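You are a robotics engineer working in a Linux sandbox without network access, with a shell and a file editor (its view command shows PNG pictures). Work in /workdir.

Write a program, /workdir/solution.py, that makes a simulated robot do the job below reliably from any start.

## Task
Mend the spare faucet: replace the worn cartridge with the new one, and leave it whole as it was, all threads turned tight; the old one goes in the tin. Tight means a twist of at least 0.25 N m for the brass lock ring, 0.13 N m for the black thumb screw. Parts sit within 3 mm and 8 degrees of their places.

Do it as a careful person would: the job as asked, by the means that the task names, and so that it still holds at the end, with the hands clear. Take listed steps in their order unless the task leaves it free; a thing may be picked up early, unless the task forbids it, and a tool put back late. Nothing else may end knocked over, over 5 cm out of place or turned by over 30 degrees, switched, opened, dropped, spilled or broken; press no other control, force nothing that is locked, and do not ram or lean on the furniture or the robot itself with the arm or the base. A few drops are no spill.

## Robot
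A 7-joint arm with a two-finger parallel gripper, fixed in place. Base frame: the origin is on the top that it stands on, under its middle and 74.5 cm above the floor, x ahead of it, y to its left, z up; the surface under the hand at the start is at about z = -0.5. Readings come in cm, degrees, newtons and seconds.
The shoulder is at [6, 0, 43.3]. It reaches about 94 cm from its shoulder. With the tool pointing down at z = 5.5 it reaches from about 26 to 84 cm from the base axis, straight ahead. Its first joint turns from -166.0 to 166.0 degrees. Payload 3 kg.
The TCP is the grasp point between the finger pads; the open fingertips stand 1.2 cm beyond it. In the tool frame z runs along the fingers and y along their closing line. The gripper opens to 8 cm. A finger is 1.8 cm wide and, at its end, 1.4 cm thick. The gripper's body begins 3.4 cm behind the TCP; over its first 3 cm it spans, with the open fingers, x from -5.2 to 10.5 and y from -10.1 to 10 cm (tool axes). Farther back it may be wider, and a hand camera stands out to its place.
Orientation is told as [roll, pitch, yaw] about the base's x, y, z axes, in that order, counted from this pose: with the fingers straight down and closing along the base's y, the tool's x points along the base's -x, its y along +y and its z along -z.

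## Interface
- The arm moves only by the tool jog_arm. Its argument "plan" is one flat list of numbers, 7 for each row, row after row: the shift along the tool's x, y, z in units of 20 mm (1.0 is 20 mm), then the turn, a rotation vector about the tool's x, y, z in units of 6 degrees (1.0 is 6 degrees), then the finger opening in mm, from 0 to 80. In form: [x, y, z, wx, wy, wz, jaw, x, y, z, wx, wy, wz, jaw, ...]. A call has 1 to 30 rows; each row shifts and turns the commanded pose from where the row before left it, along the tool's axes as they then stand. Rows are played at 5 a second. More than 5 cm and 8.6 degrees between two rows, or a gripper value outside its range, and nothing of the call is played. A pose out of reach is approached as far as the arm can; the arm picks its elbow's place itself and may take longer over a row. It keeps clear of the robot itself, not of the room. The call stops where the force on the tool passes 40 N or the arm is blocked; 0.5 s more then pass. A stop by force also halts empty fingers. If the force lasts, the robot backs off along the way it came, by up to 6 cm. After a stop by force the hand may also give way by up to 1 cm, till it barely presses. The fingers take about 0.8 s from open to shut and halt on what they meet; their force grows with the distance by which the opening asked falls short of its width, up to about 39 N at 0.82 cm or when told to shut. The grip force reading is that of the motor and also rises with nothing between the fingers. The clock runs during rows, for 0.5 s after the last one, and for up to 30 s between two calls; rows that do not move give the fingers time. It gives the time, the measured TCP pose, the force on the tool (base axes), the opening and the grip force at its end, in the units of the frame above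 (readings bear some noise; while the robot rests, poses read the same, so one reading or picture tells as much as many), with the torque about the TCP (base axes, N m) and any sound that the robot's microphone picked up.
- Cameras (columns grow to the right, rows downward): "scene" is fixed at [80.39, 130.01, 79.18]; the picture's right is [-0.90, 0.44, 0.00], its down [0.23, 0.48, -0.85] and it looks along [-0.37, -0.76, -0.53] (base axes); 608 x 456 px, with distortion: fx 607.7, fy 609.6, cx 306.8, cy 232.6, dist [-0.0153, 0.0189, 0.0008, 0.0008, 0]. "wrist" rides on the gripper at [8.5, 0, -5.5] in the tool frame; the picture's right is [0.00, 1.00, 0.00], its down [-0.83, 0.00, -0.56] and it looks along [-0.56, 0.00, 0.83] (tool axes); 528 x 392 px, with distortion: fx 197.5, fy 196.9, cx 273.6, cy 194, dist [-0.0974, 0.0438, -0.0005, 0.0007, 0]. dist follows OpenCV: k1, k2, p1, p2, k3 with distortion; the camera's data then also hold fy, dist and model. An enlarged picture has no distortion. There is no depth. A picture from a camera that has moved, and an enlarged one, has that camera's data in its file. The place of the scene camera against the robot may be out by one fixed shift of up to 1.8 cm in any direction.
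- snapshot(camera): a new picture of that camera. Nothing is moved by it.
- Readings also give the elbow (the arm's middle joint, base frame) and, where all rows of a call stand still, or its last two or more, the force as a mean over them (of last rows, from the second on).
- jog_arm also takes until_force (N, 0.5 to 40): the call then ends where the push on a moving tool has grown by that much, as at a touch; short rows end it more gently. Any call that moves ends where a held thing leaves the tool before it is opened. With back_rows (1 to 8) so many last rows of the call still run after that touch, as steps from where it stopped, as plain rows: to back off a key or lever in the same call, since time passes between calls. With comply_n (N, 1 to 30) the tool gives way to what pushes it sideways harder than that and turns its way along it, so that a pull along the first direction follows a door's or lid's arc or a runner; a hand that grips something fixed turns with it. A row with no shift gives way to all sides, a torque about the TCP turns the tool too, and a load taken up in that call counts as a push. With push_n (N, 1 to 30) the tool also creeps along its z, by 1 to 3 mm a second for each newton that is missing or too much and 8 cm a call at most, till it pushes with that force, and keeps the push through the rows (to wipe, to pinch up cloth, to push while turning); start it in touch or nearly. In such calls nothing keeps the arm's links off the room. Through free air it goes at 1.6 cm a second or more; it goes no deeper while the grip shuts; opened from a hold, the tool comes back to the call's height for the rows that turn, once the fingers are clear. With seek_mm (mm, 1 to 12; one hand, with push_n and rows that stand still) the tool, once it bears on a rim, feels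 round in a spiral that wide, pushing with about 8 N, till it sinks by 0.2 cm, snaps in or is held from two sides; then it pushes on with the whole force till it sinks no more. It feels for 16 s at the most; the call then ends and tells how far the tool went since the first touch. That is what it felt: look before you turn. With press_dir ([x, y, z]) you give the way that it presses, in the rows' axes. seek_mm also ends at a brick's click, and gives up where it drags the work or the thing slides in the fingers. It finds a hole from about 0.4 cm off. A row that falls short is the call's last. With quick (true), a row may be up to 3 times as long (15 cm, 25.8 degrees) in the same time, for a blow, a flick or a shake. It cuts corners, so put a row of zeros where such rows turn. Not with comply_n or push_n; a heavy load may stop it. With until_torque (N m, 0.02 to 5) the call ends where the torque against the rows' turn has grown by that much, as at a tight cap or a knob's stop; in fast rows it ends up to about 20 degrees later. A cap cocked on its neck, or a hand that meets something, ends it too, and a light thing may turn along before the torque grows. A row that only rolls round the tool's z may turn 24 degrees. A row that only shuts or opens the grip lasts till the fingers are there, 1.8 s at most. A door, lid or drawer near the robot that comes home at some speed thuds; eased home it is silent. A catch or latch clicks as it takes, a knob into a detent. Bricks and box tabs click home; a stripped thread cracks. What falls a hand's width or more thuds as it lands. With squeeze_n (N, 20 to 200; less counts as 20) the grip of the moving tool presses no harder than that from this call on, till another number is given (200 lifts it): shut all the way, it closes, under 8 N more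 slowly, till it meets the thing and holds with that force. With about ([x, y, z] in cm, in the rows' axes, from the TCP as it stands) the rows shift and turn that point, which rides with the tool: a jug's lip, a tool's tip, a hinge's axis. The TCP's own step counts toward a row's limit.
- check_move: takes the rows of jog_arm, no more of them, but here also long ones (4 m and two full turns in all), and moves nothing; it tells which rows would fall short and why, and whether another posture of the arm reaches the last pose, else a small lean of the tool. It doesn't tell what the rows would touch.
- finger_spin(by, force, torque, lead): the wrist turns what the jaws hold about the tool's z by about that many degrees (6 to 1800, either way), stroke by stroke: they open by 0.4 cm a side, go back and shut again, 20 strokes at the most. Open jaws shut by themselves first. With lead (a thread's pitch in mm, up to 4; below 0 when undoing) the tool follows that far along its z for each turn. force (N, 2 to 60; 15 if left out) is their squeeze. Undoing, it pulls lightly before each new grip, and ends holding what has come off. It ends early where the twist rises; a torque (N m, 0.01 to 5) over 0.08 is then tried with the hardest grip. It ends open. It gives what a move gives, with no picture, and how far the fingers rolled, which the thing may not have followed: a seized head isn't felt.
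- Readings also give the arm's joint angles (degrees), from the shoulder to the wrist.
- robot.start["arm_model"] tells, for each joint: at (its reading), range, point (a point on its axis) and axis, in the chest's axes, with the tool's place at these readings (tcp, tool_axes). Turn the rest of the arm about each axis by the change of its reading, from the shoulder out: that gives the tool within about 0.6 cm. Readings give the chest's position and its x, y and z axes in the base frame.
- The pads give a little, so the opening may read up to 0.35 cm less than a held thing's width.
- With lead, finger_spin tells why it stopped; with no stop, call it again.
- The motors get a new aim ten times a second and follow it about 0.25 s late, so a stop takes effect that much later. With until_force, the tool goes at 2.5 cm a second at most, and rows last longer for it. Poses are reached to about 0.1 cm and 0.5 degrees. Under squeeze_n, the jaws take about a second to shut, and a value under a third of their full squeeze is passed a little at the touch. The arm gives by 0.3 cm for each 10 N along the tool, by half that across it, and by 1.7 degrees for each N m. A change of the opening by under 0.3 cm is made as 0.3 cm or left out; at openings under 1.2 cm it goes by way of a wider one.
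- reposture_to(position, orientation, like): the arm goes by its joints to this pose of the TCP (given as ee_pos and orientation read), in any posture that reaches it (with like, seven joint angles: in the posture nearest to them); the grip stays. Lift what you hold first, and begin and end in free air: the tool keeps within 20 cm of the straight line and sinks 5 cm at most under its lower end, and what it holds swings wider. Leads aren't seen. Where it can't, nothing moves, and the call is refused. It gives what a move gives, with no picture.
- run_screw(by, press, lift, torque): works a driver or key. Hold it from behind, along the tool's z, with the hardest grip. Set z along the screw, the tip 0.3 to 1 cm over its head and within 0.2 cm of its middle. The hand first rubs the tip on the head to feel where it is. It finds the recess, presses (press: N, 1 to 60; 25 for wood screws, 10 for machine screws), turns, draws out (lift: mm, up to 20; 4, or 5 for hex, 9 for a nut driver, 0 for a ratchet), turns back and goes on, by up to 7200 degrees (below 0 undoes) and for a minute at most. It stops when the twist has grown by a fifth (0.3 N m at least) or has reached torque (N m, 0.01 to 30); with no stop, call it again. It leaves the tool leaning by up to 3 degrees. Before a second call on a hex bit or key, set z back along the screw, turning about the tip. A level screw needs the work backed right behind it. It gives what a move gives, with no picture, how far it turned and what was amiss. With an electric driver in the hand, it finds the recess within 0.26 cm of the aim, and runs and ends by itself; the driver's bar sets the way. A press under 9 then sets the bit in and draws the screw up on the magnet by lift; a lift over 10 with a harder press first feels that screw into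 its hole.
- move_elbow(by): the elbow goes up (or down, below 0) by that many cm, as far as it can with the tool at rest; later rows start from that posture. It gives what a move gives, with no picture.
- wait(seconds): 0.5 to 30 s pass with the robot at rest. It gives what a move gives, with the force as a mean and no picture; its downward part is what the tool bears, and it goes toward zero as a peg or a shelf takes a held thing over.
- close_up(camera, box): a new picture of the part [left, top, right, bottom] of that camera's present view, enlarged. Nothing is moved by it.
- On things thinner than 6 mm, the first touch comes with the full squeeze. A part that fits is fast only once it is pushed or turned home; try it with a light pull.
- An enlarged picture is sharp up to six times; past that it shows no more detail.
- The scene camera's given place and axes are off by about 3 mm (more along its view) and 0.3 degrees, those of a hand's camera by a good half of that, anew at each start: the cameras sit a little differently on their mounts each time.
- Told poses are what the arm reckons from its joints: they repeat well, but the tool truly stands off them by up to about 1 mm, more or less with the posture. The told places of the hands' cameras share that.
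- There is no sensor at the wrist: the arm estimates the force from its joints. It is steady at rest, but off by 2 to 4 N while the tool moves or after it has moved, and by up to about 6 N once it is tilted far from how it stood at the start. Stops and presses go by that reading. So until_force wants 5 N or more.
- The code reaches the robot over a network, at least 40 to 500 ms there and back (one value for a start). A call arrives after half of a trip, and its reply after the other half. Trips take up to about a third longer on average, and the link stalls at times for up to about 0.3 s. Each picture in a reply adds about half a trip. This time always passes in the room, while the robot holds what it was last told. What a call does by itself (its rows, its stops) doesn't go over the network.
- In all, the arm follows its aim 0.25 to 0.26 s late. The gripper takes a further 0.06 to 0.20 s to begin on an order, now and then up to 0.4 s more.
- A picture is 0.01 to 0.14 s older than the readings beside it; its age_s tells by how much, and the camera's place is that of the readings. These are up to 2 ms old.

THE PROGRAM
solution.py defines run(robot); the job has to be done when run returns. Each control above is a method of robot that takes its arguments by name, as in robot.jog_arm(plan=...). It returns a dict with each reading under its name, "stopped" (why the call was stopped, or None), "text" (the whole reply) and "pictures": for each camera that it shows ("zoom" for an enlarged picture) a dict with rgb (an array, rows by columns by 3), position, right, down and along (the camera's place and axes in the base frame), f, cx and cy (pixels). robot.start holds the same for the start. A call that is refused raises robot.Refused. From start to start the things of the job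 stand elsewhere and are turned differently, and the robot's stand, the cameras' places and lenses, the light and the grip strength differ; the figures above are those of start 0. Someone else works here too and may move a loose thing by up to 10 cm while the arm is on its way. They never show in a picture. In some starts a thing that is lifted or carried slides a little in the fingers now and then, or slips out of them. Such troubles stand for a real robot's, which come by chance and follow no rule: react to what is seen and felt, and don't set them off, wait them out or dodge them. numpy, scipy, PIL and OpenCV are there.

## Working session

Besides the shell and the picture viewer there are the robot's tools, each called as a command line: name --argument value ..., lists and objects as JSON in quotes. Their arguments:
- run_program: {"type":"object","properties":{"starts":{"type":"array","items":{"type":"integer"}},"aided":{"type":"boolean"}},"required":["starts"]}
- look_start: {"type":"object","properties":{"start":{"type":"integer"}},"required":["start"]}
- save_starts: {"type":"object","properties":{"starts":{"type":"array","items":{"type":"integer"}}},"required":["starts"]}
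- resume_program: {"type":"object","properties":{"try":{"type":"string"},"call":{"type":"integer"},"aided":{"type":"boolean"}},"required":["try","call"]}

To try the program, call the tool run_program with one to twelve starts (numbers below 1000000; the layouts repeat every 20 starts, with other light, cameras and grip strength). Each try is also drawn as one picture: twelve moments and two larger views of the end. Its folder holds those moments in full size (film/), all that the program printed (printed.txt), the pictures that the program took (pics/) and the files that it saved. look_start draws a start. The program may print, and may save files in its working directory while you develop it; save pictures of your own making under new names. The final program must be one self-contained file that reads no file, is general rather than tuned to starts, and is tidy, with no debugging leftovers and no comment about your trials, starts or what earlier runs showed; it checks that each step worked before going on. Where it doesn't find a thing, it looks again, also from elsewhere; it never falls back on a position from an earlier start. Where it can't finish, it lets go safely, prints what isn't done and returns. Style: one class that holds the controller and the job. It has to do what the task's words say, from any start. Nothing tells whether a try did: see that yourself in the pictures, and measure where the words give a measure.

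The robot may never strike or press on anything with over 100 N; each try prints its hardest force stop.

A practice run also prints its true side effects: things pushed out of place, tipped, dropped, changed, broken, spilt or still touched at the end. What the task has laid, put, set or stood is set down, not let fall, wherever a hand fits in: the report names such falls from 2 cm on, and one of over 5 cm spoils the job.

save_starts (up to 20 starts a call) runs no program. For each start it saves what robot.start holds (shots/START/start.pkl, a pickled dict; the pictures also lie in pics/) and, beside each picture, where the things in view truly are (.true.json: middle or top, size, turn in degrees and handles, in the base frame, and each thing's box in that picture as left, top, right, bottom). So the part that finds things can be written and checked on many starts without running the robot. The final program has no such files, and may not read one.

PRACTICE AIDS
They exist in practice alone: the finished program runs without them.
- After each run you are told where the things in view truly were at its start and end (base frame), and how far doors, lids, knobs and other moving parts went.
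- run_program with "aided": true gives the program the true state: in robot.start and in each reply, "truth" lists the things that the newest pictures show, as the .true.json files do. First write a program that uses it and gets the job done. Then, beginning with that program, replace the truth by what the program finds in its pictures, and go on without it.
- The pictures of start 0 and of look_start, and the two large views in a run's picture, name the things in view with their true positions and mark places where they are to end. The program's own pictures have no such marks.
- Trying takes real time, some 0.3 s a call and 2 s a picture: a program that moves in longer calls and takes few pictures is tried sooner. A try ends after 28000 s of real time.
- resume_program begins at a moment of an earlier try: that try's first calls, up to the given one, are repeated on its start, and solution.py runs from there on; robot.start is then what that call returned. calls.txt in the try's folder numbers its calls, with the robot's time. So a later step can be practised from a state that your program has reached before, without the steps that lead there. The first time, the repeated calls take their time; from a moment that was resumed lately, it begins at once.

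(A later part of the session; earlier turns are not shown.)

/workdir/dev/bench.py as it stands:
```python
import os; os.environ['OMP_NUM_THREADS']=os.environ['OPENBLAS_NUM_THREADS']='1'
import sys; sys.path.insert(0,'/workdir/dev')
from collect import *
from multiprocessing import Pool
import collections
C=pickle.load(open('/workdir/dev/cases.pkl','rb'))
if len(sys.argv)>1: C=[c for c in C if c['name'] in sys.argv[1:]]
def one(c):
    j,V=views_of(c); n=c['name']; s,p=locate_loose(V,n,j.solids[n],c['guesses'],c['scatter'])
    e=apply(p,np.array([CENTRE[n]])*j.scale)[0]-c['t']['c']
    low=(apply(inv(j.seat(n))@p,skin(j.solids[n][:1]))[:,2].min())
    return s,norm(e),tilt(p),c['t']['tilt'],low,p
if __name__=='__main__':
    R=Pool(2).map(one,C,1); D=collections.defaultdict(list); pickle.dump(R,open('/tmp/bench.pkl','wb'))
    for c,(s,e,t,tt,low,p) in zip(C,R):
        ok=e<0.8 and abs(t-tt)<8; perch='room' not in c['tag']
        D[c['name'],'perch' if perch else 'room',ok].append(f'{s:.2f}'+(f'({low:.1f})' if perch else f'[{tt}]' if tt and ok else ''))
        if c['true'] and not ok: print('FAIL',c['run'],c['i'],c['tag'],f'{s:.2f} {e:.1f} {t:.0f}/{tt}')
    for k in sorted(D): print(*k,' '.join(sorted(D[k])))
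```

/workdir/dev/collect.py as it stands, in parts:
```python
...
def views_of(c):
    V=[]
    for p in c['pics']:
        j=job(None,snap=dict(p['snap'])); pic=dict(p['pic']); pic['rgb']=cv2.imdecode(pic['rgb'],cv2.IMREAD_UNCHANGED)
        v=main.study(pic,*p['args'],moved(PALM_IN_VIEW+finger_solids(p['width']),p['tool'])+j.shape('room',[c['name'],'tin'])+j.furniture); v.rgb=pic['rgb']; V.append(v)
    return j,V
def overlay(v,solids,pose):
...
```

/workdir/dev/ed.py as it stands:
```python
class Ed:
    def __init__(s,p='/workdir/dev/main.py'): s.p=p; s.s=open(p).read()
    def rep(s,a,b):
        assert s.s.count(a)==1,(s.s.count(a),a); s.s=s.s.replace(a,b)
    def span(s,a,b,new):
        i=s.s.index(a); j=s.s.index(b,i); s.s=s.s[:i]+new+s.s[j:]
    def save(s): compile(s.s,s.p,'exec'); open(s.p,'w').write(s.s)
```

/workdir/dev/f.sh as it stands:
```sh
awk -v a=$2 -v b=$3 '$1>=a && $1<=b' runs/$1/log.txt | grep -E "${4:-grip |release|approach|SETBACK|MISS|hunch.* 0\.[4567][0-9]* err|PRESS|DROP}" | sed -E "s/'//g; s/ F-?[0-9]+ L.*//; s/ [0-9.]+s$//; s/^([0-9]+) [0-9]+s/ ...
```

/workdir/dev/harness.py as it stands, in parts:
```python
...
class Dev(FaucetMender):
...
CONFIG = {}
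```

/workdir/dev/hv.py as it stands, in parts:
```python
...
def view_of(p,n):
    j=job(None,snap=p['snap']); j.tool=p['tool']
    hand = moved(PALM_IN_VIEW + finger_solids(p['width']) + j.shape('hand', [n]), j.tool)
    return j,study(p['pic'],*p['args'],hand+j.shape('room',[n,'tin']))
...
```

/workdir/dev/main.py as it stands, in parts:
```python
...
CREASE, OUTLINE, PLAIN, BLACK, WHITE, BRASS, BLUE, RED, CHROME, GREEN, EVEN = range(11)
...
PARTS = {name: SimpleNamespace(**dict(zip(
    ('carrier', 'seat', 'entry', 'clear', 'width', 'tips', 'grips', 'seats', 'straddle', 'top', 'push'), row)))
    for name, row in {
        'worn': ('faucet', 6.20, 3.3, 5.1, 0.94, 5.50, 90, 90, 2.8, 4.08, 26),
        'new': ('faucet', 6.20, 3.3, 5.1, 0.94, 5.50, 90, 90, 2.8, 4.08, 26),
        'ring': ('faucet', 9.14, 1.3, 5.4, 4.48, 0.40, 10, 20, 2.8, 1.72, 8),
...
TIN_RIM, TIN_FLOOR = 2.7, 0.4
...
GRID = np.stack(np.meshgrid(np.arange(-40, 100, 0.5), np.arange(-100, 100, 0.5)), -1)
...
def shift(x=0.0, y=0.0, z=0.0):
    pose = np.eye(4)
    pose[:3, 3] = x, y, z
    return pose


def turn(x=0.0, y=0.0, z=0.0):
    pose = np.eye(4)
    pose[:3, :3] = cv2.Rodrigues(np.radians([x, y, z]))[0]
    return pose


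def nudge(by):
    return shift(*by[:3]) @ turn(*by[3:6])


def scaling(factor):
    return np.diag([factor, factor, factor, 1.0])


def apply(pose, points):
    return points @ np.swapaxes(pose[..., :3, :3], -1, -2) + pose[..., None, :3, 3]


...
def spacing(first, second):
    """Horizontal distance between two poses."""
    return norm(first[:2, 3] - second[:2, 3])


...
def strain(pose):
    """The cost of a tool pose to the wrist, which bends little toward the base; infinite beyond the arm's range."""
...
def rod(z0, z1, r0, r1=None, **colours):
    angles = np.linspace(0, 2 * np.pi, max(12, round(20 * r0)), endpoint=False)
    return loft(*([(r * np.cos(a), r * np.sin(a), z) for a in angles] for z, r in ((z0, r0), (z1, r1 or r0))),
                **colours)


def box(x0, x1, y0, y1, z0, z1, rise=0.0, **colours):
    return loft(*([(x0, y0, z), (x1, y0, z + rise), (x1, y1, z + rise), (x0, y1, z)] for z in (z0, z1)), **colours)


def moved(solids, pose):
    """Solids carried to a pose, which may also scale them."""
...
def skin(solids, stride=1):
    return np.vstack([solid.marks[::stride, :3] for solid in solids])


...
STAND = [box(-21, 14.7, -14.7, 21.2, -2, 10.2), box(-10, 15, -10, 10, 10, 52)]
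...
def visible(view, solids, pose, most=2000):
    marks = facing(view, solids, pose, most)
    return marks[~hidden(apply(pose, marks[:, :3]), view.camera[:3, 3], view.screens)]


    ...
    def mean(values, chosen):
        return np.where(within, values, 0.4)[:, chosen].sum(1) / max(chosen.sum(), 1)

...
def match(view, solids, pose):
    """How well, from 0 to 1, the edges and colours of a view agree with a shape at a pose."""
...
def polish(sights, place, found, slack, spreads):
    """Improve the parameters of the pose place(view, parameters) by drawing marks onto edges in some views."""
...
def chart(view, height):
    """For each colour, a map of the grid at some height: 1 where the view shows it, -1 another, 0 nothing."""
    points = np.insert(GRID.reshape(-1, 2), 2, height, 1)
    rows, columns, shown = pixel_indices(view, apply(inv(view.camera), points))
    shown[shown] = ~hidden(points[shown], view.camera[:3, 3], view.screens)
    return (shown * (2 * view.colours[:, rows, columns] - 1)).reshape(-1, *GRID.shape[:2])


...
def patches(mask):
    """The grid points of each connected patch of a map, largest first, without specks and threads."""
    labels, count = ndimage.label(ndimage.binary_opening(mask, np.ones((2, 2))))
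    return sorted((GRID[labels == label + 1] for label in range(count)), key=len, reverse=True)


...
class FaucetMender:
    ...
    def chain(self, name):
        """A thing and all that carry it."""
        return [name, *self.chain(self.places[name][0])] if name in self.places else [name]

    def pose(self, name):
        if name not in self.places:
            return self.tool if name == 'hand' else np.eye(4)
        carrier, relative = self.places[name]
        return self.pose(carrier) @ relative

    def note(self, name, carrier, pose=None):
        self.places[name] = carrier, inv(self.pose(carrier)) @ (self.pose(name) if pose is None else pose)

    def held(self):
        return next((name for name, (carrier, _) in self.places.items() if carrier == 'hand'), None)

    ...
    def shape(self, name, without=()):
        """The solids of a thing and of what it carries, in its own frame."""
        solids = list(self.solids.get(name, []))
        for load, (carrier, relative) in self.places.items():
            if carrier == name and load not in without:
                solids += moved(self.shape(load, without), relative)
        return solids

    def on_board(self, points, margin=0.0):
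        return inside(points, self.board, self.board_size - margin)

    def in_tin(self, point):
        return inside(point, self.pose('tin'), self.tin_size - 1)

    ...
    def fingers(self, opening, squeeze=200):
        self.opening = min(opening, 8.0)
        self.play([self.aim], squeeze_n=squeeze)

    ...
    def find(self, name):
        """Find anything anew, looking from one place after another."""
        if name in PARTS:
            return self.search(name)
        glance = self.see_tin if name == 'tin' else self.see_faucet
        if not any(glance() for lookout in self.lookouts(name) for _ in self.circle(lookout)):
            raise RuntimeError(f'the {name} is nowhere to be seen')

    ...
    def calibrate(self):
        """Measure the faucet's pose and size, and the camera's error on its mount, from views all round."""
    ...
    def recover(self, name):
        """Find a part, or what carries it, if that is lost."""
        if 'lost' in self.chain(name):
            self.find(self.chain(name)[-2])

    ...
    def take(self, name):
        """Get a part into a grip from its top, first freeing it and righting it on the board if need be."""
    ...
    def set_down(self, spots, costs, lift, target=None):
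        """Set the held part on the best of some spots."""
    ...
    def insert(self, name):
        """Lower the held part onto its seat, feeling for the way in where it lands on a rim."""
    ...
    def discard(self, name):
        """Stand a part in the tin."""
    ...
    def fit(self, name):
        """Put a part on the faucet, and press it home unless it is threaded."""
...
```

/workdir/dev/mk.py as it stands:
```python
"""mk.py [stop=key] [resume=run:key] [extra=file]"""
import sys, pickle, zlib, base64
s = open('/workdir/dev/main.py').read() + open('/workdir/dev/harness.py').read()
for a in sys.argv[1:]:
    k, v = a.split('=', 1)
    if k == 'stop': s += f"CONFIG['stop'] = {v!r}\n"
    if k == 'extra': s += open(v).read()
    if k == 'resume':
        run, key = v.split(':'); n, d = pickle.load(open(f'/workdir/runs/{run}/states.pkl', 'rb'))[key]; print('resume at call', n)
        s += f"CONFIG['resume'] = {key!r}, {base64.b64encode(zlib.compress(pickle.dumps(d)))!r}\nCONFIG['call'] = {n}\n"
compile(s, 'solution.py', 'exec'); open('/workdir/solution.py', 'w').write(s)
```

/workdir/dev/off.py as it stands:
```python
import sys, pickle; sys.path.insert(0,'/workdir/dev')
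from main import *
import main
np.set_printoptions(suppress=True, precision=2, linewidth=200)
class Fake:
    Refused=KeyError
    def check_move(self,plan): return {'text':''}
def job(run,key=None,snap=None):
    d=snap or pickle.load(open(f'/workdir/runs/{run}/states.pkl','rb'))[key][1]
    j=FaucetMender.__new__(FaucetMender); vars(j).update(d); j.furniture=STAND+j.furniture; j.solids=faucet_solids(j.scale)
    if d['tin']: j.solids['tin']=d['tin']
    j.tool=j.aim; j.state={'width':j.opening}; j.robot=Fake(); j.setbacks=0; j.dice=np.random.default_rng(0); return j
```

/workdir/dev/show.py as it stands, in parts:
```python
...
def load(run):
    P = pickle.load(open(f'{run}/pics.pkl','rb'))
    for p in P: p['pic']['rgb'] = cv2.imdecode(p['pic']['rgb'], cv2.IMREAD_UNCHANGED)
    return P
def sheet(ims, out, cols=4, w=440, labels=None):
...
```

View /workdir/m1.png

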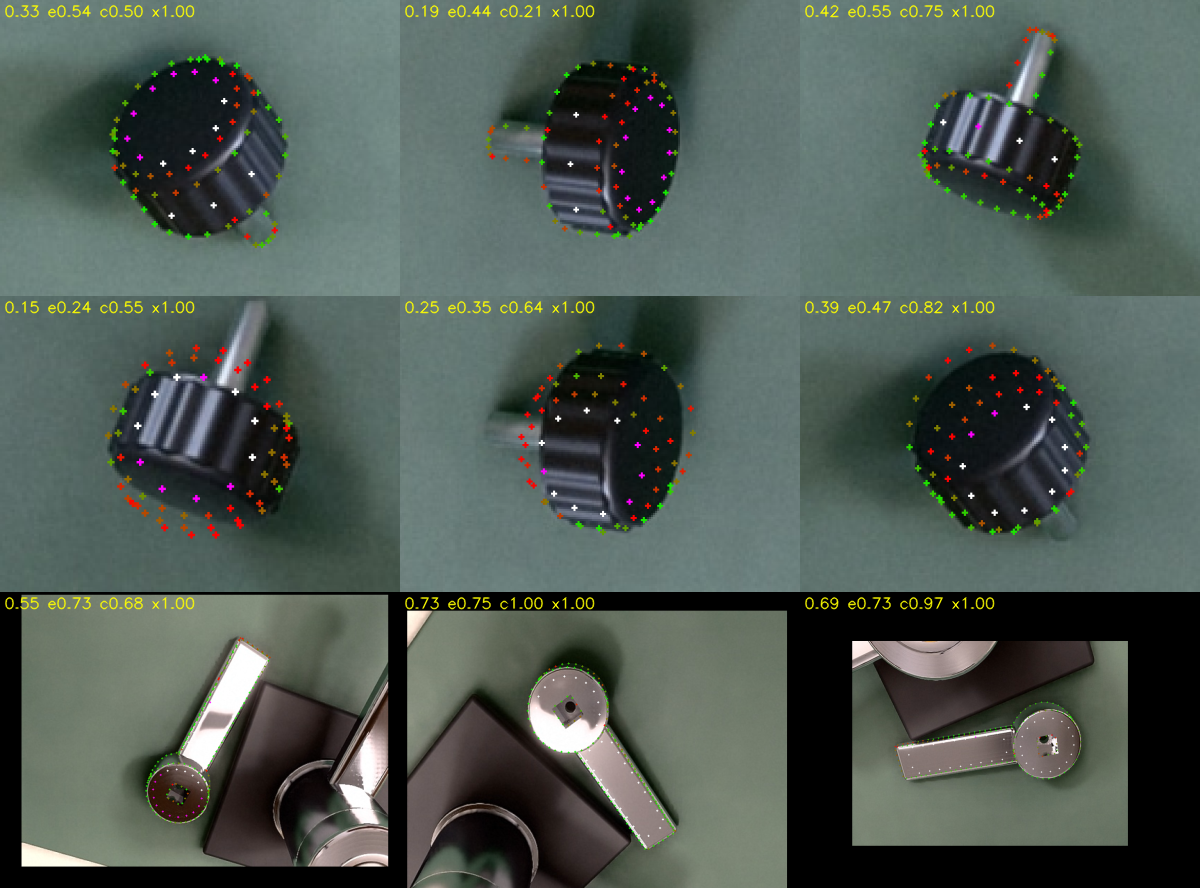

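```bash
cd /workdir && P="grip |release|approach|SETBACK|MISS|hunch.* 0\.[4567][0-9]* err|PRESS|DROP|DRAG|====|check|NOGRASP"; bash dev/f.sh 053_start24 537 675 "$P|MOVED" 170; python3 - <<'E'
import json,glob
for f in sorted(glob.glob('/workdir/shots/*/pics/*scene*.true.json'))[:6]:
    for t in json.load(open(f)) if isinstance(json.load(open(f)),list) else json.load(open(f)).get('things',[]):
        if 'leaflet' in t['name']: print(t.get('size'))
E
```

```text
537 DROP dome [-0.72 0.89 18.83]
537 !! SETBACK a part slipped out of the fingers [fit, take, park, set_down, approach, approach, travel, play] [57.2, 24.0, -4.2, 125.8, -4.6, 27.4, -116.9]
538 !! MOVED dome [47.1 52.9 3.8] [65.4 50.2 1.2] 179 tool [40.49 44.94 19.59]
577 hunch 88 dome room 0.713 err [-0.16 0.07 0.22] tilt 178.4/179
578 NOGRASP dome 468 [-0.6, 1.0, -2.2]
579 NOGRASP dome 1728 [-0.6, 1.2, -2.1]
579 DRAG dome [-11.34 -18.38 2.59]
584 approach 2160 wrist 64 lean 25 gap [0.6] at [-14.97 -13.93] r 73
586 !! MOVED dome [65.4 50.2 1.2] [67.4 52.6 1.2] 180 tool [60.84 47.76 3.48]
641 hunch 100 dome room 0.653 err [-0.17 0.01 0.15] tilt 178.7/180
641 DRAG to [-11.47 -21.44 2.57]
642 NOGRASP dome 468 [-1.4, 0.2, 0.1]
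643 NOGRASP dome 1728 [-1.3, 0.2, 0.0]
643 DRAG dome [-11.47 -21.44 2.57]
648 approach 2160 wrist 64 lean 25 gap [0.6] at [-15.08 -17.01] r 76
650 !! MOVED dome [67.4 52.6 1.2] [68.5 54. 1.4] 171 tool [62.8 50.06 3.42]
650 !! SETBACK out of reach [fit, take, shove, shove, go, play] [50.6, 93.6, -13.5, 25.5, -13.4, 57.7, -91.2]
665 hunch 103 dome room 0.597 err [-0.2 -0.04 0.27] tilt 178.2/180
666 NOGRASP dome 468 [-1.0, -0.3, -0.1]
667 NOGRASP dome 1728 [-1.0, -0.2, 0.0]
667 DRAG dome [-11.6 -23.15 2.32]
672 approach 2160 wrist 64 lean 25 gap [0.59] at [-15.21 -18.71] r 77
674 !! SETBACK out of reach [fit, take, shove, shove, go, play] [53.1, 90.9, -19.7, 31.7, -6.4, 54.7, -92.5]
[43.9, 20.1, 27.8]
```

View /workdir/runs/053_start24/film.png

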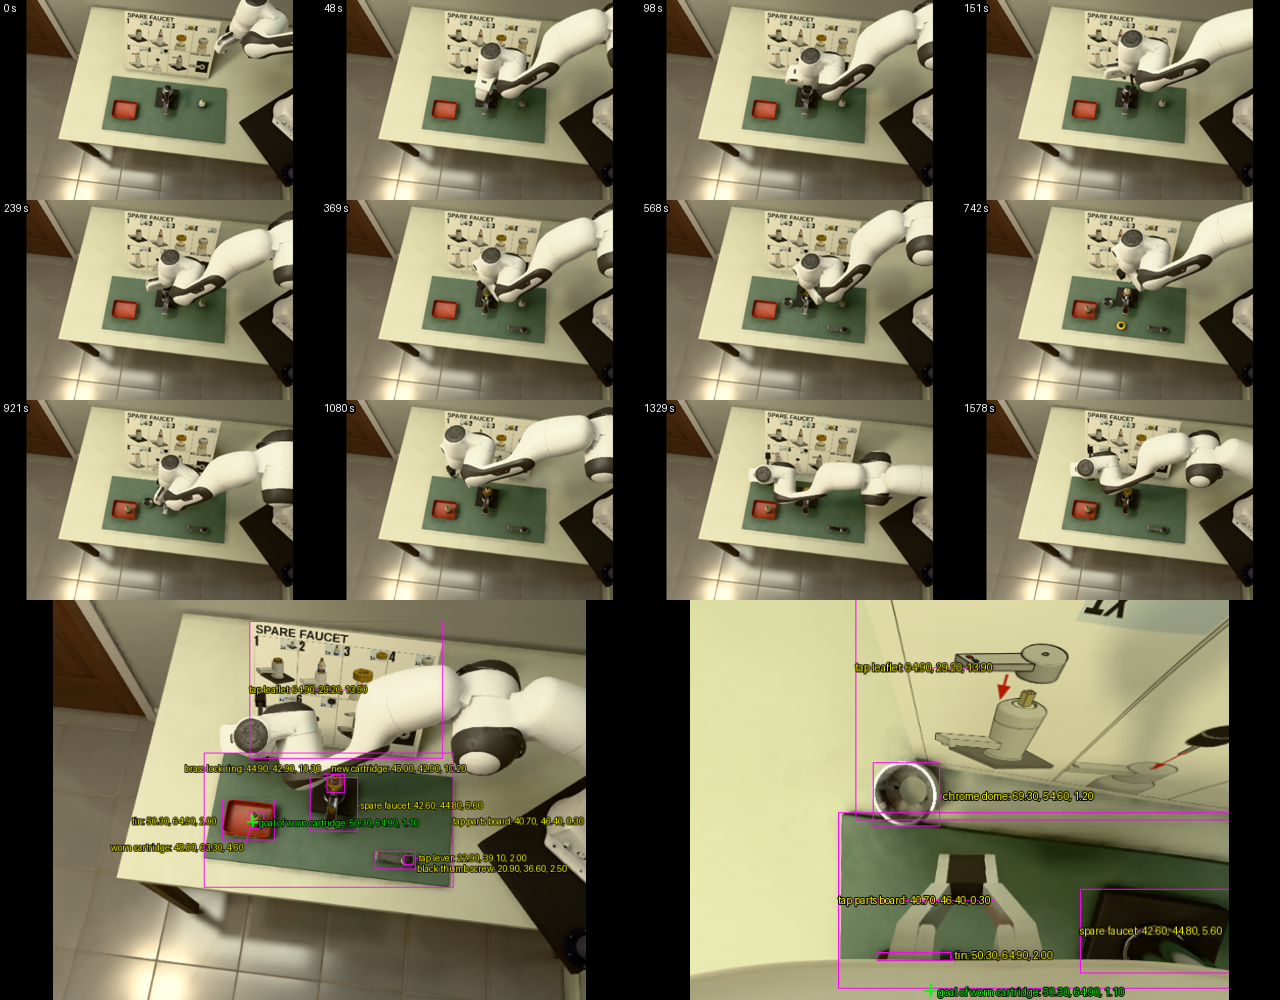

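```bash
cd /workdir && python3 - <<'E'
import sys; sys.path.insert(0,'dev')
from ed import Ed
e=Ed()
e.span('''        leaflet = self.board @ shift(-self.board_size[0] - 1.8)''','''        self.calibrate()
''','''        self.fence('faucet')
''')
e.rep('''    # ------------------------------------------------------------ moving
''','''    def fence(self, name):
        """Keep out of where the leaflet may be: it leans back from behind the board, and behind a thing lying there."""
        rear = apply(inv(self.board) @ self.pose(name), skin(self.solids[name]))[:, 0].min()
        foot = self.board @ shift(np.clip(rear, *-self.board_size[0] - [10, 1.8]))
        self.furniture = STAND + moved([box(-10, 0, -40, 40, -5, 32)], foot @ turn(y=-29))

    # ------------------------------------------------------------ moving
''')
e.rep('''        if self.setbacks > 1:
            self.find(name)
        for _ in range(7):
''','''        for other in PARTS if self.setbacks > 1 else ():
            if other == name or self.places[other][0] == 'room' and spacing(self.pose(other), self.pose(name)) < 12:
                self.find(other)
        for _ in range(7):
            self.fence(name)
''')
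e.rep('''        was_loose = self.places[name][0] == 'room'
        self.note(name, 'lost')
        if 'lost' in self.chain('screw'):
            self.note('screw', 'lost')
''','''        was_loose, bore_screw = self.places[name][0] == 'room', self.places['screw'][0] == name
        self.note(name, 'lost')
        if bore_screw:
            self.note('screw', 'lost')
''')
e.rep('''        if name == 'lever' and 'lost' in self.chain('screw'):
''','''        if bore_screw:
''')
e.rep('''                start = way @ shift(x[met].min() - 2, lane, z[met].max() - 0.8) @ turn(z=spin) @ turn(y=lean)
''','''                level = z[met].max() - 0.8
                start = way @ shift(x[met & (z > level)].min() - 2, lane, level) @ turn(z=spin) @ turn(y=lean)
''')
e.rep("costs.append(abs(lane - y.mean()) + abs(lean) / 10 - merit)","costs.append(abs(lane - y.mean()) + abs(lean) / 10 + strain(strokes[-1][-1]) - merit)")
e.save()
E
python3 dev/collect.py '04*' '05*'; OMP_NUM_THREADS=1 timeout 560 python3 dev/bench.py screw
```

```text
screw perch False 0.27(0.5) 0.29(-0.7) 0.33(-0.8)
screw perch True 0.50(-0.0) 0.53(-0.1) 0.54(0.2) 0.54(0.4) 0.55(0.5) 0.58(-0.1) 0.59(0.1)
screw room False 0.21 0.25 0.25 0.35
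screw room True 0.44[90] 0.47[90] 0.52[180]Traceback (most recent call last):
  File "/workdir/dev/collect.py", line 8, in <module>
    P=pickle.load(open(r+'/pics.pkl','rb')); seen={}
                  ~~~~^^^^^^^^^^^^^^^^^^^^
FileNotFoundError: [Errno 2] No such file or directory: '/workdir/runs/043_start60/pics.pkl'
```

```bash
cd /workdir && sed -i "s|        P=pickle.load(open(r+'/pics.pkl','rb')); seen={}|        if not os.path.exists(r+'/pics.pkl'): continue\n        P=pickle.load(open(r+'/pics.pkl','rb')); seen={}|" dev/collect.py && python3 dev/collect.py '039*' '04*' '05*'; OMP_NUM_THREADS=1 timeout 560 python3 dev/bench.py screw
```

```text
554 396
FAIL 048_start73 148 screw lever 0.37 0.37 0.4 0/26
FAIL 048_start73 229 screw lever 0.40 0.26 0.4 0/27
FAIL 053_start27 126 screw room 0.31 0.30 0.5 17/56
FAIL 053_start27 168 screw room 0.34 0.33 1.2 119/56
FAIL 053_start27 273 screw room 0.28 0.28 1.0 53/56
FAIL 053_start28 89 screw lever 0.15 0.15 1.8 0/129
screw perch False 0.15(2.6) 0.26(-0.4) 0.26(0.1) 0.26(0.2) 0.27(0.5) 0.29(-0.7) 0.30(-0.8) 0.33(-0.8) 0.37(0.1)
screw perch True 0.44(0.5) 0.49(0.5) 0.50(-0.0) 0.51(0.5) 0.51(0.5) 0.51(0.5) 0.53(-0.0) 0.53(-0.1) 0.53(0.4) 0.54(0.2) 0.54(0.4) 0.55(0.1) 0.55(0.2) 0.55(0.4) 0.55(0.5) 0.58(-0.0) 0.58(-0.1) 0.58(0.3) 0.59(0.1) 0.59(0.2) 0.59(0.2) 0.60(0.2) 0.60(0.2) 0.61(0.3) 0.62(0.2) 0.62(0.2) 0.63(0.2)
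screw room False 0.00 0.21 0.22 0.22 0.23 0.25 0.25 0.25 0.25 0.26 0.27 0.28 0.29 0.30 0.30 0.31 0.31 0.31 0.32 0.33 0.35
screw room True 0.40[90] 0.41[90] 0.44[90] 0.47[90] 0.52[180] 0.55[180]
```

```bash
cd /workdir && cat > /tmp/t.py <<'E'
import sys; sys.path.insert(0,'/workdir/dev')
from collect import *; import hv; from show import sheet
C=[c for c in pickle.load(open('dev/cases.pkl','rb')) if c['name']=='screw']; R=pickle.load(open('/tmp/bench.pkl','rb'))
ims=[];lab=[]
T=[(c,r) for c,r in zip(C,R) if 'room' in c['tag']]
good=[x for x in T if x[1][0]>0.38][:4]; bad=sorted([x for x in T if not x[0]['true']],key=lambda x:-x[1][0])[:4]
for c,r in good+bad:
    j,V=views_of(c)
    for v in V:
        im,l=hv.overlay({'pic':{'rgb':v.rgb}},v,j.solids['screw'],r[-1]); ims.append(im); lab.append(l)
sheet(ims,'m1.png',6,250,lab)
E
python3 /tmp/t.py
```

```text
(no output)
```

View /workdir/m1.png

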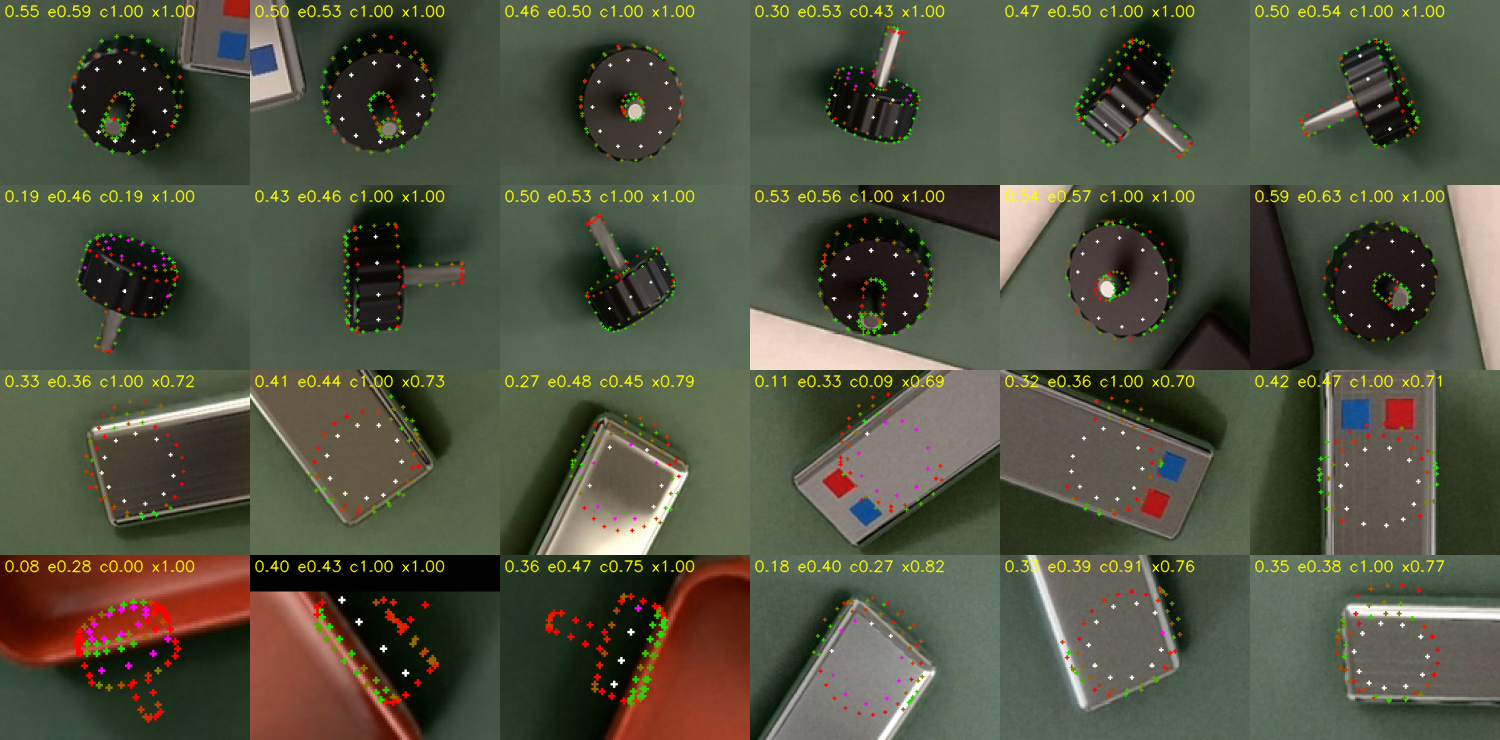

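```bash
cd /workdir && python3 - <<'E'
import sys; sys.path.insert(0,'dev')
from ed import Ed
e=Ed()
e.rep('''    if green.any():
        green &= saturation > 0.45 * np.percentile(saturation[green], 75)
''','''    dark = False
    if green.any():
        dark = value < 0.36 * np.percentile(value[green], 75)
        green &= saturation > 0.45 * np.percentile(saturation[green], 75)
''')
e.rep("(saturation * value < 0.08) & ~green\n","(saturation * value < 0.08) & (dark | ~green)\n")
e.save()
E
cat > /tmp/t.py <<'E'
import sys; sys.path.insert(0,'/workdir/dev')
from collect import *; import hv; from show import sheet
C=[c for c in pickle.load(open('dev/cases.pkl','rb')) if c['name']=='screw']; R=pickle.load(open('/tmp/bench.pkl','rb'))
T=[(c,r[-1]) for c,r in zip(C,R) if 'room' in c['tag'] and r[0]>0.38]+[(c,c['result'][1]) for c in C if c['run']=='053_start27' and c['i']==168]+[(c,r[-1]) for c,r in zip(C,R) if 'room' not in c['tag'] and r[0]>0.4][::7]
T=[(*views_of(c),p) for c,p in T]
def model(p):
    z0,r0,z1,r1,z2,r2,z3=p
    return [rod(z0,z1,r0),rod(z1,z2,r1,side=BLACK,sole=BLACK,cap=BLACK if r2==0 else PLAIN)]+([rod(z2,z3,r1,r2,cap=BLACK)] if r2 else [])
def ev(p):
    out=[]
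    for j,V,pose in T:
        S=moved(model(p),scaling(j.scale)); sights=[(v,visible(v,S,pose)) for v in V]
        by=polish(sights,lambda _,by:pose@nudge(by),np.zeros(6),np.array([.5,.5,.5,8,8,1]),(3,2,1.5,1.5))
        out.append(np.mean([match(v,S,pose@nudge(by)) for v in V]))
    return np.array(out)
for p in ([0,.2,1.33,1.04,2.15,.9,2.33],[0.05,.19,1.33,1.0,2.28,0,0]):
    p=np.array(p); b=ev(p); print(p,b,b.mean())
    for st in (0.04,0.02):
        for i in range(7 if p[5] else 5):
            for s in (st,-st):
                while True:
                    q=p.copy(); q[i]+=s*(0.5 if i==1 else 1); c=ev(q)
                    if c.mean()>b.mean(): p,b=q,c
                    else: break
    print('->',p,b,b.mean())
E
OMP_NUM_THREADS=1 timeout 560 python3 /tmp/t.py
```

```text
[0.   0.2  1.33 1.04 2.15 0.9  2.33] [0.5  0.47 0.46 0.55 0.45 0.49 0.45 0.49 0.55 0.6  0.5 ] 0.5005215254919925
-> [-0.06  0.16  1.29  1.02  2.19  0.88  2.33] [0.55 0.55 0.51 0.53 0.49 0.49 0.44 0.5  0.55 0.59 0.46] 0.5131420601470272
[0.05 0.19 1.33 1.   2.28 0.   0.  ] [0.56 0.49 0.44 0.55 0.42 0.44 0.44 0.49 0.5  0.49 0.44] 0.47775148898310854
-> [-0.03  0.16  1.35  1.02  2.32  0.    0.  ] [0.55 0.52 0.47 0.53 0.46 0.49 0.43 0.47 0.54 0.54 0.46] 0.49679059645788703
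```

```bash
cd /workdir && python3 - <<'E'
import sys; sys.path.insert(0,'dev')
from ed import Ed
e=Ed()
e.rep('''[rod(0, 1.33, 0.2), rod(1.33, 2.15, 1.04, side=BLACK, sole=BLACK),
                  rod(2.15, 2.33, 1.04, 0.9, cap=BLACK)]''','''[rod(0, 1.33, 0.17), rod(1.33, 2.17, 1.03, side=BLACK, sole=BLACK),
                  rod(2.17, 2.33, 1.03, 0.89, cap=BLACK)]''')
e.save()
E
OMP_NUM_THREADS=1 timeout 560 python3 dev/bench.py screw
```

```text
FAIL 048_start73 148 screw lever 0.37 0.39 0.3 0/26
FAIL 048_start73 229 screw lever 0.40 0.30 0.4 0/27
FAIL 053_start28 89 screw lever 0.15 0.19 1.0 103/129
screw perch False 0.19(0.9) 0.26(0.1) 0.27(-0.7) 0.27(-0.8) 0.27(0.2) 0.28(0.4) 0.30(-0.8) 0.30(0.1) 0.39(-0.1)
screw perch True 0.46(0.5) 0.47(0.5) 0.50(0.5) 0.52(-0.0) 0.52(0.5) 0.53(0.1) 0.53(0.5) 0.54(0.3) 0.54(0.4) 0.54(0.4) 0.54(0.5) 0.55(-0.1) 0.55(0.0) 0.56(0.2) 0.56(0.4) 0.57(-0.0) 0.57(0.1) 0.58(0.2) 0.59(-0.1) 0.59(0.3) 0.60(0.2) 0.60(0.2) 0.61(0.2) 0.61(0.3) 0.62(0.1) 0.62(0.2) 0.63(0.2)
screw room False 0.00 0.19 0.20 0.20 0.21 0.23 0.23 0.24 0.24 0.26 0.27 0.27 0.29 0.31 0.32 0.33 0.35 0.40
screw room True 0.44[56] 0.46[90] 0.49[56] 0.49[90] 0.50[56] 0.52[90] 0.53[90] 0.56[180] 0.57[180]
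```

```bash
cd /workdir && cat > /tmp/t.py <<'E'
import sys,glob,os; sys.path.insert(0,'/workdir/dev')
from hv import *
out=[]
for r in sorted(glob.glob('runs/04[28]*')+glob.glob('runs/05[13]*')):
    P=pickle.load(open(r+'/pics.pkl','rb'))
    for i,p in enumerate(P[:40]):
        if p['tag'].startswith('faucet lost') and p['result'][0]>0.33:
            k=i-1
            while P[k]['tag']!='wide': k-=1
            w=P[k]; w['pic']['rgb']=cv2.imdecode(w['pic']['rgb'],-1); j,v=view_of(w,None)
            pl=patches(j.on_board(GRID,1.2)&(chart(v,j.floor+1)[BLACK]>0))
            t=p['result'][1][:2,3]
            p['pic']['rgb']=cv2.imdecode(p['pic']['rgb'],-1); j,v=view_of(p,'faucet')
            out.append((norm(p['guesses'][0][:2,3]-t),norm(pl[0].mean(0)-t),p['result'][0],match(v,j.shape('faucet'),p['result'][1]))); break
out=np.array(out); print(len(out)); print(np.sort(out[:,0])[-6:],np.sort(out[:,1])[-6:],np.sort(out[:,2])[:5],np.sort(out[:,3])[:5])
E
OMP_NUM_THREADS=1 timeout 560 python3 /tmp/t.py; grep -h "MISS.*faucet" runs/0[45]*/log.txt | awk '{print $5,$6}' | sort | uniq -c;  grep -c "MISS.*faucet" runs/0[45]*/log.txt | grep -v :0
```

```text
48
[2.77 2.81 4.81 5.31 5.42 5.51] [2.52 2.58 2.64 2.67 2.7  4.79] [0.54 0.57 0.57 0.58 0.58] [0.53 0.56 0.57 0.57 0.58]
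    210 faucet room
runs/041_start44/log.txt:165
runs/041_start47/log.txt:2
runs/041_start49/log.txt:23
runs/041_start51/log.txt:1
runs/042_start1/log.txt:19
```

```bash
cd /workdir && awk '$1>=296 && $1<=312' runs/053_start32/log.txt | sed "s/'//g" | cut -c1-170; sed -n '304,308p' runs/053_start32/calls.txt;  awk '$1>=522 && $1<=527' runs/053_start27/log.txt | sed "s/'//g" | cut -c1-170; grep -h "  pull" runs/053*/log.txt | awk '{print $4, $NF}' | tr -d ']' | sort -k2 -n | head -8
```

```text
296 531s   pull ring 1.33 [-0.6, 1.2, -2.4]
297 534s   pull ring 5.34 [0.0, 0.1, -2.2]
298 534s see #48 ring hand 0.614 err [-0.04 -0.07 -0.16] tilt 0.3/0 chg [-0.14  0.    0.28] [ 0.2 -0.2 -0. ] 0.7s
298 534s   lifted ring 468 [0.0, 0.1, -2.2]
302 546s approach 640 wrist 1 lean 0 gap [2.08] at [ -6.94 -15.95] r 61 0.9s
303 546s see #50 ring hand 0.633 err [-0.05 -0.05 -0.19] tilt 0.6/0 chg [ 0.01  0.   -0.01] [-0.3 -0.4 -0. ] 0.6s
306 548s STOP stopped in row 7: the force on the tool passed its limit at 40 N (the   0.02 -34.7
306 550s release ring room dz -0.195 [-0.4, 0.2, 0.2] tilt 0 F-101 L66/0 N28
310 553s see #51 ring room 0.546 err [ 0.02 -0.12  0.02] tilt 0.0/0  0.6s
310 553s ==== discard worn elbow [-9. 13. -2.]
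304 547.3 s jog_arm
305 548.2 s jog_arm
306 550.1 s jog_arm
307 550.9 s jog_arm
308 551.9 s jog_arm
522 910s   steer True h 3.65 off [0.01 0.02] [1.0, -1.0, -2.4] tilt 1
523 912s   steer False h 2.83 off [-0.01  0.04] [0.6, -1.7, -1.7] tilt 0
525 919s STOP stopped in row 18: the force on the tool passed its limit at 50 N (the  0.14 -6.8
525 923s release new faucet dz -0.15 [0.7, -0.6, -2.1] tilt 0 F-144 L-38/0 N-1
lever -5.0
lever -5.0
lever -4.9
lever -4.1
ring -4.0
dome -3.8
ring -3.8
lever -3.6
```

```bash
cd /workdir && python3 - <<'E'
import sys; sys.path.insert(0,'dev')
from ed import Ed
e=Ed()
e.span('''    def discard(self, name):''','''    def fit(self, name):''','''    def discard(self, name):
        """Stand a part in the tin; one that slipped in is taken up again, unless that keeps failing."""
        self.recover(name)
        if self.setbacks:
            self.find('tin')
        if self.setbacks < 4 or not self.lies_in_tin(name):
            self.take(name)
            along = [0, *np.linspace(-1, 1, 4) * (self.tin_size[1] - 3.3)]
            spots = [self.pose('tin') @ shift(0, y, TIN_FLOOR) @ turn(z=yaw)
                     for y, yaw in product(along, range(0, 360, 45))]
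            self.set_down(spots, [spacing(spot, self.pose('tin')) for spot in spots], 5, 'tin')
        if not self.lies_in_tin(name):
            raise RuntimeError(f'the {name} part is not in the tin')

''')
e.rep('''    def fence(self, name):''','''    def lies_in_tin(self, name):
        return self.in_tin(apply(self.pose(name), skin(self.solids[name])).mean(0)[:2])

    def fence(self, name):''')
e.rep('''        points = apply(self.pose(name), skin(self.solids[name]))
        if self.places[name][0] != 'room' or self.in_tin(points.mean(0)[:2]):
            raise LookupError(f'the hand cannot get at the {name} part')
        self.fingers(0.1)
''','''        if self.places[name][0] != 'room' or self.lies_in_tin(name):
            raise LookupError(f'the hand cannot get at the {name} part')
        self.fingers(0.1)
        points = apply(self.pose(name), skin(self.solids[name]))
''')
e.save()
E
cat > dev/x9.py <<'E'
rng = np.random.default_rng()
_see_tin = Dev.see_tin
def see_tin(self):
    ok = _see_tin(self)
    if self.held() and not CONFIG.get('did'): CONFIG['did'] = 1; self.drop_in = rng.uniform(0, 1.0)
    return ok
Dev.see_tin = see_tin
CONFIG['stop'] = 'fit new'
CONFIG['most'] = 900
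E
python3 dev/mk.py extra=dev/x9.py
```

```text
(no output)
```

run_program --starts '[1,4,6,9,10,15]' --aided true

```text
start 1: the program ran to its end; ended at 767 s after 363 calls; force stops 0; side effects: none; picture: runs/054_start1/film.png
truly, at the start (base frame, cm): new cartridge middle [21.2, 30.7, 3.5], turned -32.0 degrees; tap lever middle [21.1, 47.2, 13.1], turned -101.0 degrees; chrome dome middle [24.3, 46.5, 10.2], turned -101.0 degrees; black thumb screw middle [24.3, 46.5, 13.7], turned 116.0 degrees; scrap top [19.2, 69.1, 0.3], turned -101.0 degrees; spare faucet middle [21.2, 47.1, 4.9], turned -101.0 degrees; tap parts board middle [19.0, 47.6, -0.5], turned -101.0 degrees; tin middle [19.2, 69.1, 1.1], turned -101.0 degrees
truly, at the end (base frame, cm): tap lever middle [9.6, 38.8, 1.3], turned -147.0 degrees; brass lock ring middle [28.2, 59.4, 0.8], turned -172.0 degrees; chrome dome middle [11.5, 58.6, 1.3], turned -146.0 degrees; black thumb screw middle [11.4, 36.0, 1.8], turned -4.0 degrees; worn cartridge middle [19.2, 69.0, 3.8], turned -57.0 degrees; scrap top [19.2, 69.1, 0.3], turned -101.0 degrees; tin middle [19.2, 69.1, 1.1], turned -101.0 degrees; spare faucet middle [21.3, 47.1, 4.9], turned -102.0 degrees; tap parts board middle [19.0, 47.6, -0.5], turned -101.0 degrees; tap leaflet middle [46.1, 34.2, 13.0], turned -100.0 degrees

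start 4: the program ran to its end; ended at 638 s after 367 calls; force stops 0; side effects: none; picture: runs/054_start4/film.png
truly, at the start (base frame, cm): new cartridge middle [32.4, 30.0, 4.1], turned -84.0 degrees; tap lever middle [42.3, 45.1, 13.4], turned -128.0 degrees; chrome dome middle [44.8, 43.1, 10.7], turned -128.0 degrees; black thumb screw middle [44.8, 43.1, 14.1], turned -108.0 degrees; scrap top [50.3, 64.8, 1.1], turned -128.0 degrees
truly, at the end (base frame, cm): new cartridge middle [32.3, 30.0, 4.1], turned -84.0 degrees; tap lever middle [22.9, 39.2, 2.0], turned 141.0 degrees; brass lock ring middle [32.4, 41.6, 1.6], turned 42.0 degrees; chrome dome middle [37.8, 57.8, 2.1], turned -174.0 degrees; black thumb screw middle [20.9, 36.8, 2.5], turned 3.0 degrees; worn cartridge middle [48.5, 62.8, 4.6], turned -84.0 degrees; scrap top [50.3, 64.8, 1.1], turned -128.0 degrees; tin middle [50.3, 64.8, 2.0], turned -128.0 degrees; spare faucet middle [42.4, 44.9, 5.6], turned -129.0 degrees; tap parts board middle [40.6, 46.3, 0.3], turned -128.0 degrees; tap leaflet middle [64.8, 29.3, 13.9], turned -129.0 degrees

start 6: the program ran to its end; ended at 1731 s after 901 calls; force stops 0; side effects: none; picture: runs/054_start6/film.png
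truly, at the start (base frame, cm): new cartridge middle [30.3, 30.7, 3.3], turned 91.0 degrees; tap lever middle [35.4, 40.3, 12.5], turned -125.0 degrees; chrome dome middle [38.0, 38.4, 9.8], turned -125.0 degrees; black thumb screw middle [38.0, 38.4, 13.2], turned 169.0 degrees; scrap top [42.5, 60.8, 0.3], turned -125.0 degrees; spare faucet middle [35.6, 40.2, 4.7], turned -125.0 degrees; tap parts board middle [33.7, 41.5, -0.5], turned -125.0 degrees
truly, at the end (base frame, cm): new cartridge middle [30.3, 30.7, 3.3], turned 91.0 degrees; tap lever middle [15.2, 31.4, 1.2], turned -36.0 degrees; brass lock ring middle [22.3, 41.4, 0.8], turned -25.0 degrees; chrome dome middle [31.5, 54.5, 1.3], turned -169.0 degrees; black thumb screw middle [17.0, 34.0, 1.7], turned -178.0 degrees; worn cartridge middle [43.9, 62.4, 1.9], turned 39.0 degrees; scrap top [42.5, 60.9, 0.3], turned -125.0 degrees; spare faucet middle [35.6, 40.2, 4.7], turned -125.0 degrees; tap parts board middle [33.7, 41.5, -0.5], turned -125.0 degrees; tin middle [42.5, 60.9, 1.2], turned -125.0 degrees; tap leaflet middle [57.7, 21.1, 11.8], turned -127.0 degrees

start 9: the program ran to its end; ended at 1416 s after 696 calls; force stops 0; side effects: none; picture: runs/054_start9/film.png
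truly, at the start (base frame, cm): new cartridge middle [28.6, -1.7, 3.9], turned 163.0 degrees; tap lever middle [46.3, 8.6, 13.2], turned -169.0 degrees; chrome dome middle [46.8, 5.5, 10.3], turned -169.0 degrees; black thumb screw middle [46.8, 5.5, 13.7], turned -169.0 degrees; scrap top [65.0, 17.8, 0.8], turned -169.0 degrees; tap leaflet middle [47.9, -19.5, 13.0], turned -172.0 degrees; spare faucet middle [46.3, 8.4, 5.3], turned -169.0 degrees; tap parts board middle [45.9, 10.5, 0.0], turned -169.0 degrees
truly, at the end (base frame, cm): tap lever middle [40.4, 11.1, 2.9], turned -170.0 degrees; brass lock ring middle [52.7, 20.4, 1.3], turned -178.0 degrees; chrome dome middle [33.1, 17.0, 1.8], turned 145.0 degrees; worn cartridge middle [65.2, 18.0, 4.2], turned -125.0 degrees; scrap top [65.0, 17.9, 0.8], turned -169.0 degrees; tin middle [65.0, 17.9, 1.7], turned -169.0 degrees; spare faucet middle [46.3, 8.4, 5.3], turned -170.0 degrees; tap parts board middle [45.9, 10.5, 0.0], turned -169.0 degrees; tap leaflet middle [47.9, -19.5, 13.0], turned -172.0 degrees

start 10: the program ran to its end; ended at 853 s after 409 calls; force stops 0; side effects: none; picture: runs/054_start10/film.png
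truly, at the start (base frame, cm): new cartridge middle [11.0, 34.8, 3.6], turned -148.0 degrees; tap lever middle [8.9, 48.4, 13.5], turned -102.0 degrees; chrome dome middle [12.3, 47.7, 10.6], turned -102.0 degrees; black thumb screw middle [12.3, 47.7, 14.2], turned -110.0 degrees; scrap top [7.5, 70.6, 0.4], turned -102.0 degrees; spare faucet middle [9.1, 48.3, 5.1], turned -102.0 degrees; tap parts board middle [6.9, 48.8, -0.5], turned -102.0 degrees
truly, at the end (base frame, cm): tap lever middle [-3.2, 36.5, 1.4], turned -56.0 degrees; brass lock ring middle [16.3, 61.4, 0.8], turned -40.0 degrees; chrome dome middle [1.8, 60.2, 1.4], turned -102.0 degrees; black thumb screw middle [-0.3, 38.3, 1.9], turned -134.0 degrees; worn cartridge middle [7.4, 70.6, 4.0], turned -146.0 degrees; scrap top [7.5, 70.6, 0.4], turned -102.0 degrees; tin middle [7.5, 70.6, 1.3], turned -102.0 degrees; spare faucet middle [9.1, 48.3, 5.1], turned -102.0 degrees; tap parts board middle [6.9, 48.8, -0.5], turned -102.0 degrees; tap leaflet middle [32.7, 36.3, 12.5], turned -104.0 degrees

start 15: the program ran to its end; ended at 789 s after 374 calls; force stops 0; side effects: none; picture: runs/054_start15/film.png
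truly, at the start (base frame, cm): new cartridge middle [53.3, 7.5, 4.0], turned 175.0 degrees; tap lever middle [56.4, 21.3, 13.3], turned -148.0 degrees; chrome dome middle [58.1, 18.6, 10.5], turned -148.0 degrees; black thumb screw middle [58.1, 18.6, 13.8], turned -148.0 degrees; scrap top [70.9, 37.4, 1.0], turned -148.0 degrees; spare faucet middle [56.5, 21.2, 5.4], turned -148.0 degrees; tap leaflet middle [68.0, -4.6, 12.9], turned -153.0 degrees; tap parts board middle [55.3, 23.0, 0.2], turned -148.0 degrees
truly, at the end (base frame, cm): new cartridge middle [53.3, 7.5, 4.0], turned 175.0 degrees; tap lever middle [38.9, 18.7, 1.9], turned 168.0 degrees; chrome dome middle [57.1, 34.7, 2.0], turned -104.0 degrees; black thumb screw middle [38.2, 15.6, 2.4], turned 172.0 degrees; worn cartridge middle [71.0, 37.4, 4.4], turned -149.0 degrees; scrap top [70.9, 37.4, 1.0], turned -147.0 degrees; tin middle [70.9, 37.4, 1.9], turned -147.0 degrees; spare faucet middle [56.6, 21.0, 5.4], turned -148.0 degrees; tap parts board middle [55.3, 23.0, 0.2], turned -148.0 degrees; tap leaflet middle [68.0, -4.6, 12.9], turned -153.0 degrees
```

```bash
cd /workdir && for s in 1 4 6 9 10 15; do echo "== $s"; awk '/DROP/{p=1} p || /SETBACK/' runs/054_start$s/log.txt | grep -E "SETBACK|MOVED|grip |release|MISS|hunch.* 0\.[34567][0-9]* err" | sed -E "s/'//g; s/ \[-?[0-9.]+, .*//; s/ [0-9.]+s$//; s/^([0-9]+) [0-9]+s/\1/; s/  +/ /g; s/ tool .*//" | cut -c1-100 | head -22; done
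```

```text
== 1
295 !! SETBACK a part slipped out of the fingers [discard, set_down, go, play]
296 !! MOVED worn [19.3 68.9 9. ] [19.2 68.9 3.8] 0
309 hunch 46 worn faucet 0.314 err [ 5.16 -22.5 6.09] tilt 0.0/0 yaw 28.4
335 hunch 52 worn room 0.705 err [-0. 0.03 0.08] tilt 0.0/0 yaw -0.4
348 grip worn 0.936 43.6 [0.02 0.05 0.04]
359 release worn room dz -0.243
== 4
295 !! SETBACK a part slipped out of the fingers [discard, set_down, go, play]
296 !! MOVED worn [48.6 63. 9.8] [48.6 63. 4.6] 0
339 hunch 55 worn room 0.684 err [-0.07 -0.06 -0.13] tilt 0.0/0 yaw 0.2
352 grip worn 0.936 36.5 [0.01 0.05 0.02]
363 release worn room dz -0.164
== 6
315 !! SETBACK a part slipped out of the fingers [discard, set_down, go, play]
316 !! MOVED worn [42.5 60.8 8.8] [43.9 62.4 1.9] 90
329 hunch 52 worn faucet 0.312 err [ -5.61 -23.72 7.35] tilt 0.0/90 yaw 11.1
432 hunch 76 worn room 0.31 err [-21.22 -20.49 -0.05] tilt 153.8/90 yaw 42.6
461 hunch 82 worn room 0.419 err [0.12 0.06 0.2 ] tilt 89.5/90 yaw 0.4
557 hunch 103 worn room 0.323 err [ 0.78 -0.75 0.2 ] tilt 88.0/90 yaw 0.9
599 hunch 112 worn room 0.309 err [ 0.76 -0.74 0.21] tilt 88.6/90 yaw 0.4
663 MISS #128 worn room 0.319 err [ 0.11 -0.08 0.06] tilt 89.5/90 yaw 0.6 
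676 hunch 129 worn room 0.359 err [0.13 0.02 0.18] tilt 88.9/90 yaw 0.4
688 hunch 132 worn faucet 0.335 err [ -5.9 -23.99 7.56] tilt 5.5/90 yaw 14.0
716 hunch 138 worn room 0.335 err [ 0.75 -0.75 0.23] tilt 89.0/90 yaw 0.3
793 hunch 156 worn room 0.425 err [0.11 0.06 0.22] tilt 89.4/90 yaw 0.6
876 hunch 174 worn room 0.422 err [0.12 0.05 0.24] tilt 89.5/90 yaw 0.6
== 9
187 !! SETBACK a part slipped out of the fingers [remove, park, set_down, approach, approach, travel
626 !! SETBACK a part slipped out of the fingers [discard, set_down, go, play]
627 !! MOVED worn [64.9 17.7 9.4] [65. 17.7 4.2] 0
640 hunch 119 worn faucet 0.312 err [-18.32 -12.22 5.86] tilt 0.0/0 yaw -42.9
668 hunch 125 worn room 0.681 err [-0.01 0.03 0.14] tilt 0.0/0 yaw 0.5
681 grip worn 0.931 35.2 [-0.05 -0.03 0. ]
692 release worn room dz -0.271
== 10
341 !! SETBACK a part slipped out of the fingers [discard, set_down, go, play]
342 !! MOVED worn [ 7.4 70.3 9.2] [ 7.4 70.4 4. ] 0
381 hunch 61 worn room 0.64 err [-0.05 -0.02 0.03] tilt 0.0/0 yaw -1.0
394 grip worn 0.931 40.9 [ 0.02 -0.05 -0.04]
405 release worn room dz -0.132
== 15
302 !! SETBACK a part slipped out of the fingers [discard, set_down, go, play]
303 !! MOVED worn [70.7 37.2 9.5] [70.7 37.3 4.4] 0
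318 hunch 46 worn faucet 0.325 err [-12.63 -19.01 5.88] tilt 0.0/0 yaw 29.3
346 hunch 52 worn room 0.695 err [-0.05 -0.02 0.07] tilt 0.0/0 yaw -1.6
359 grip worn 0.932 44.9 [-0.02 0. 0.03]
370 release worn room dz -0.075
```

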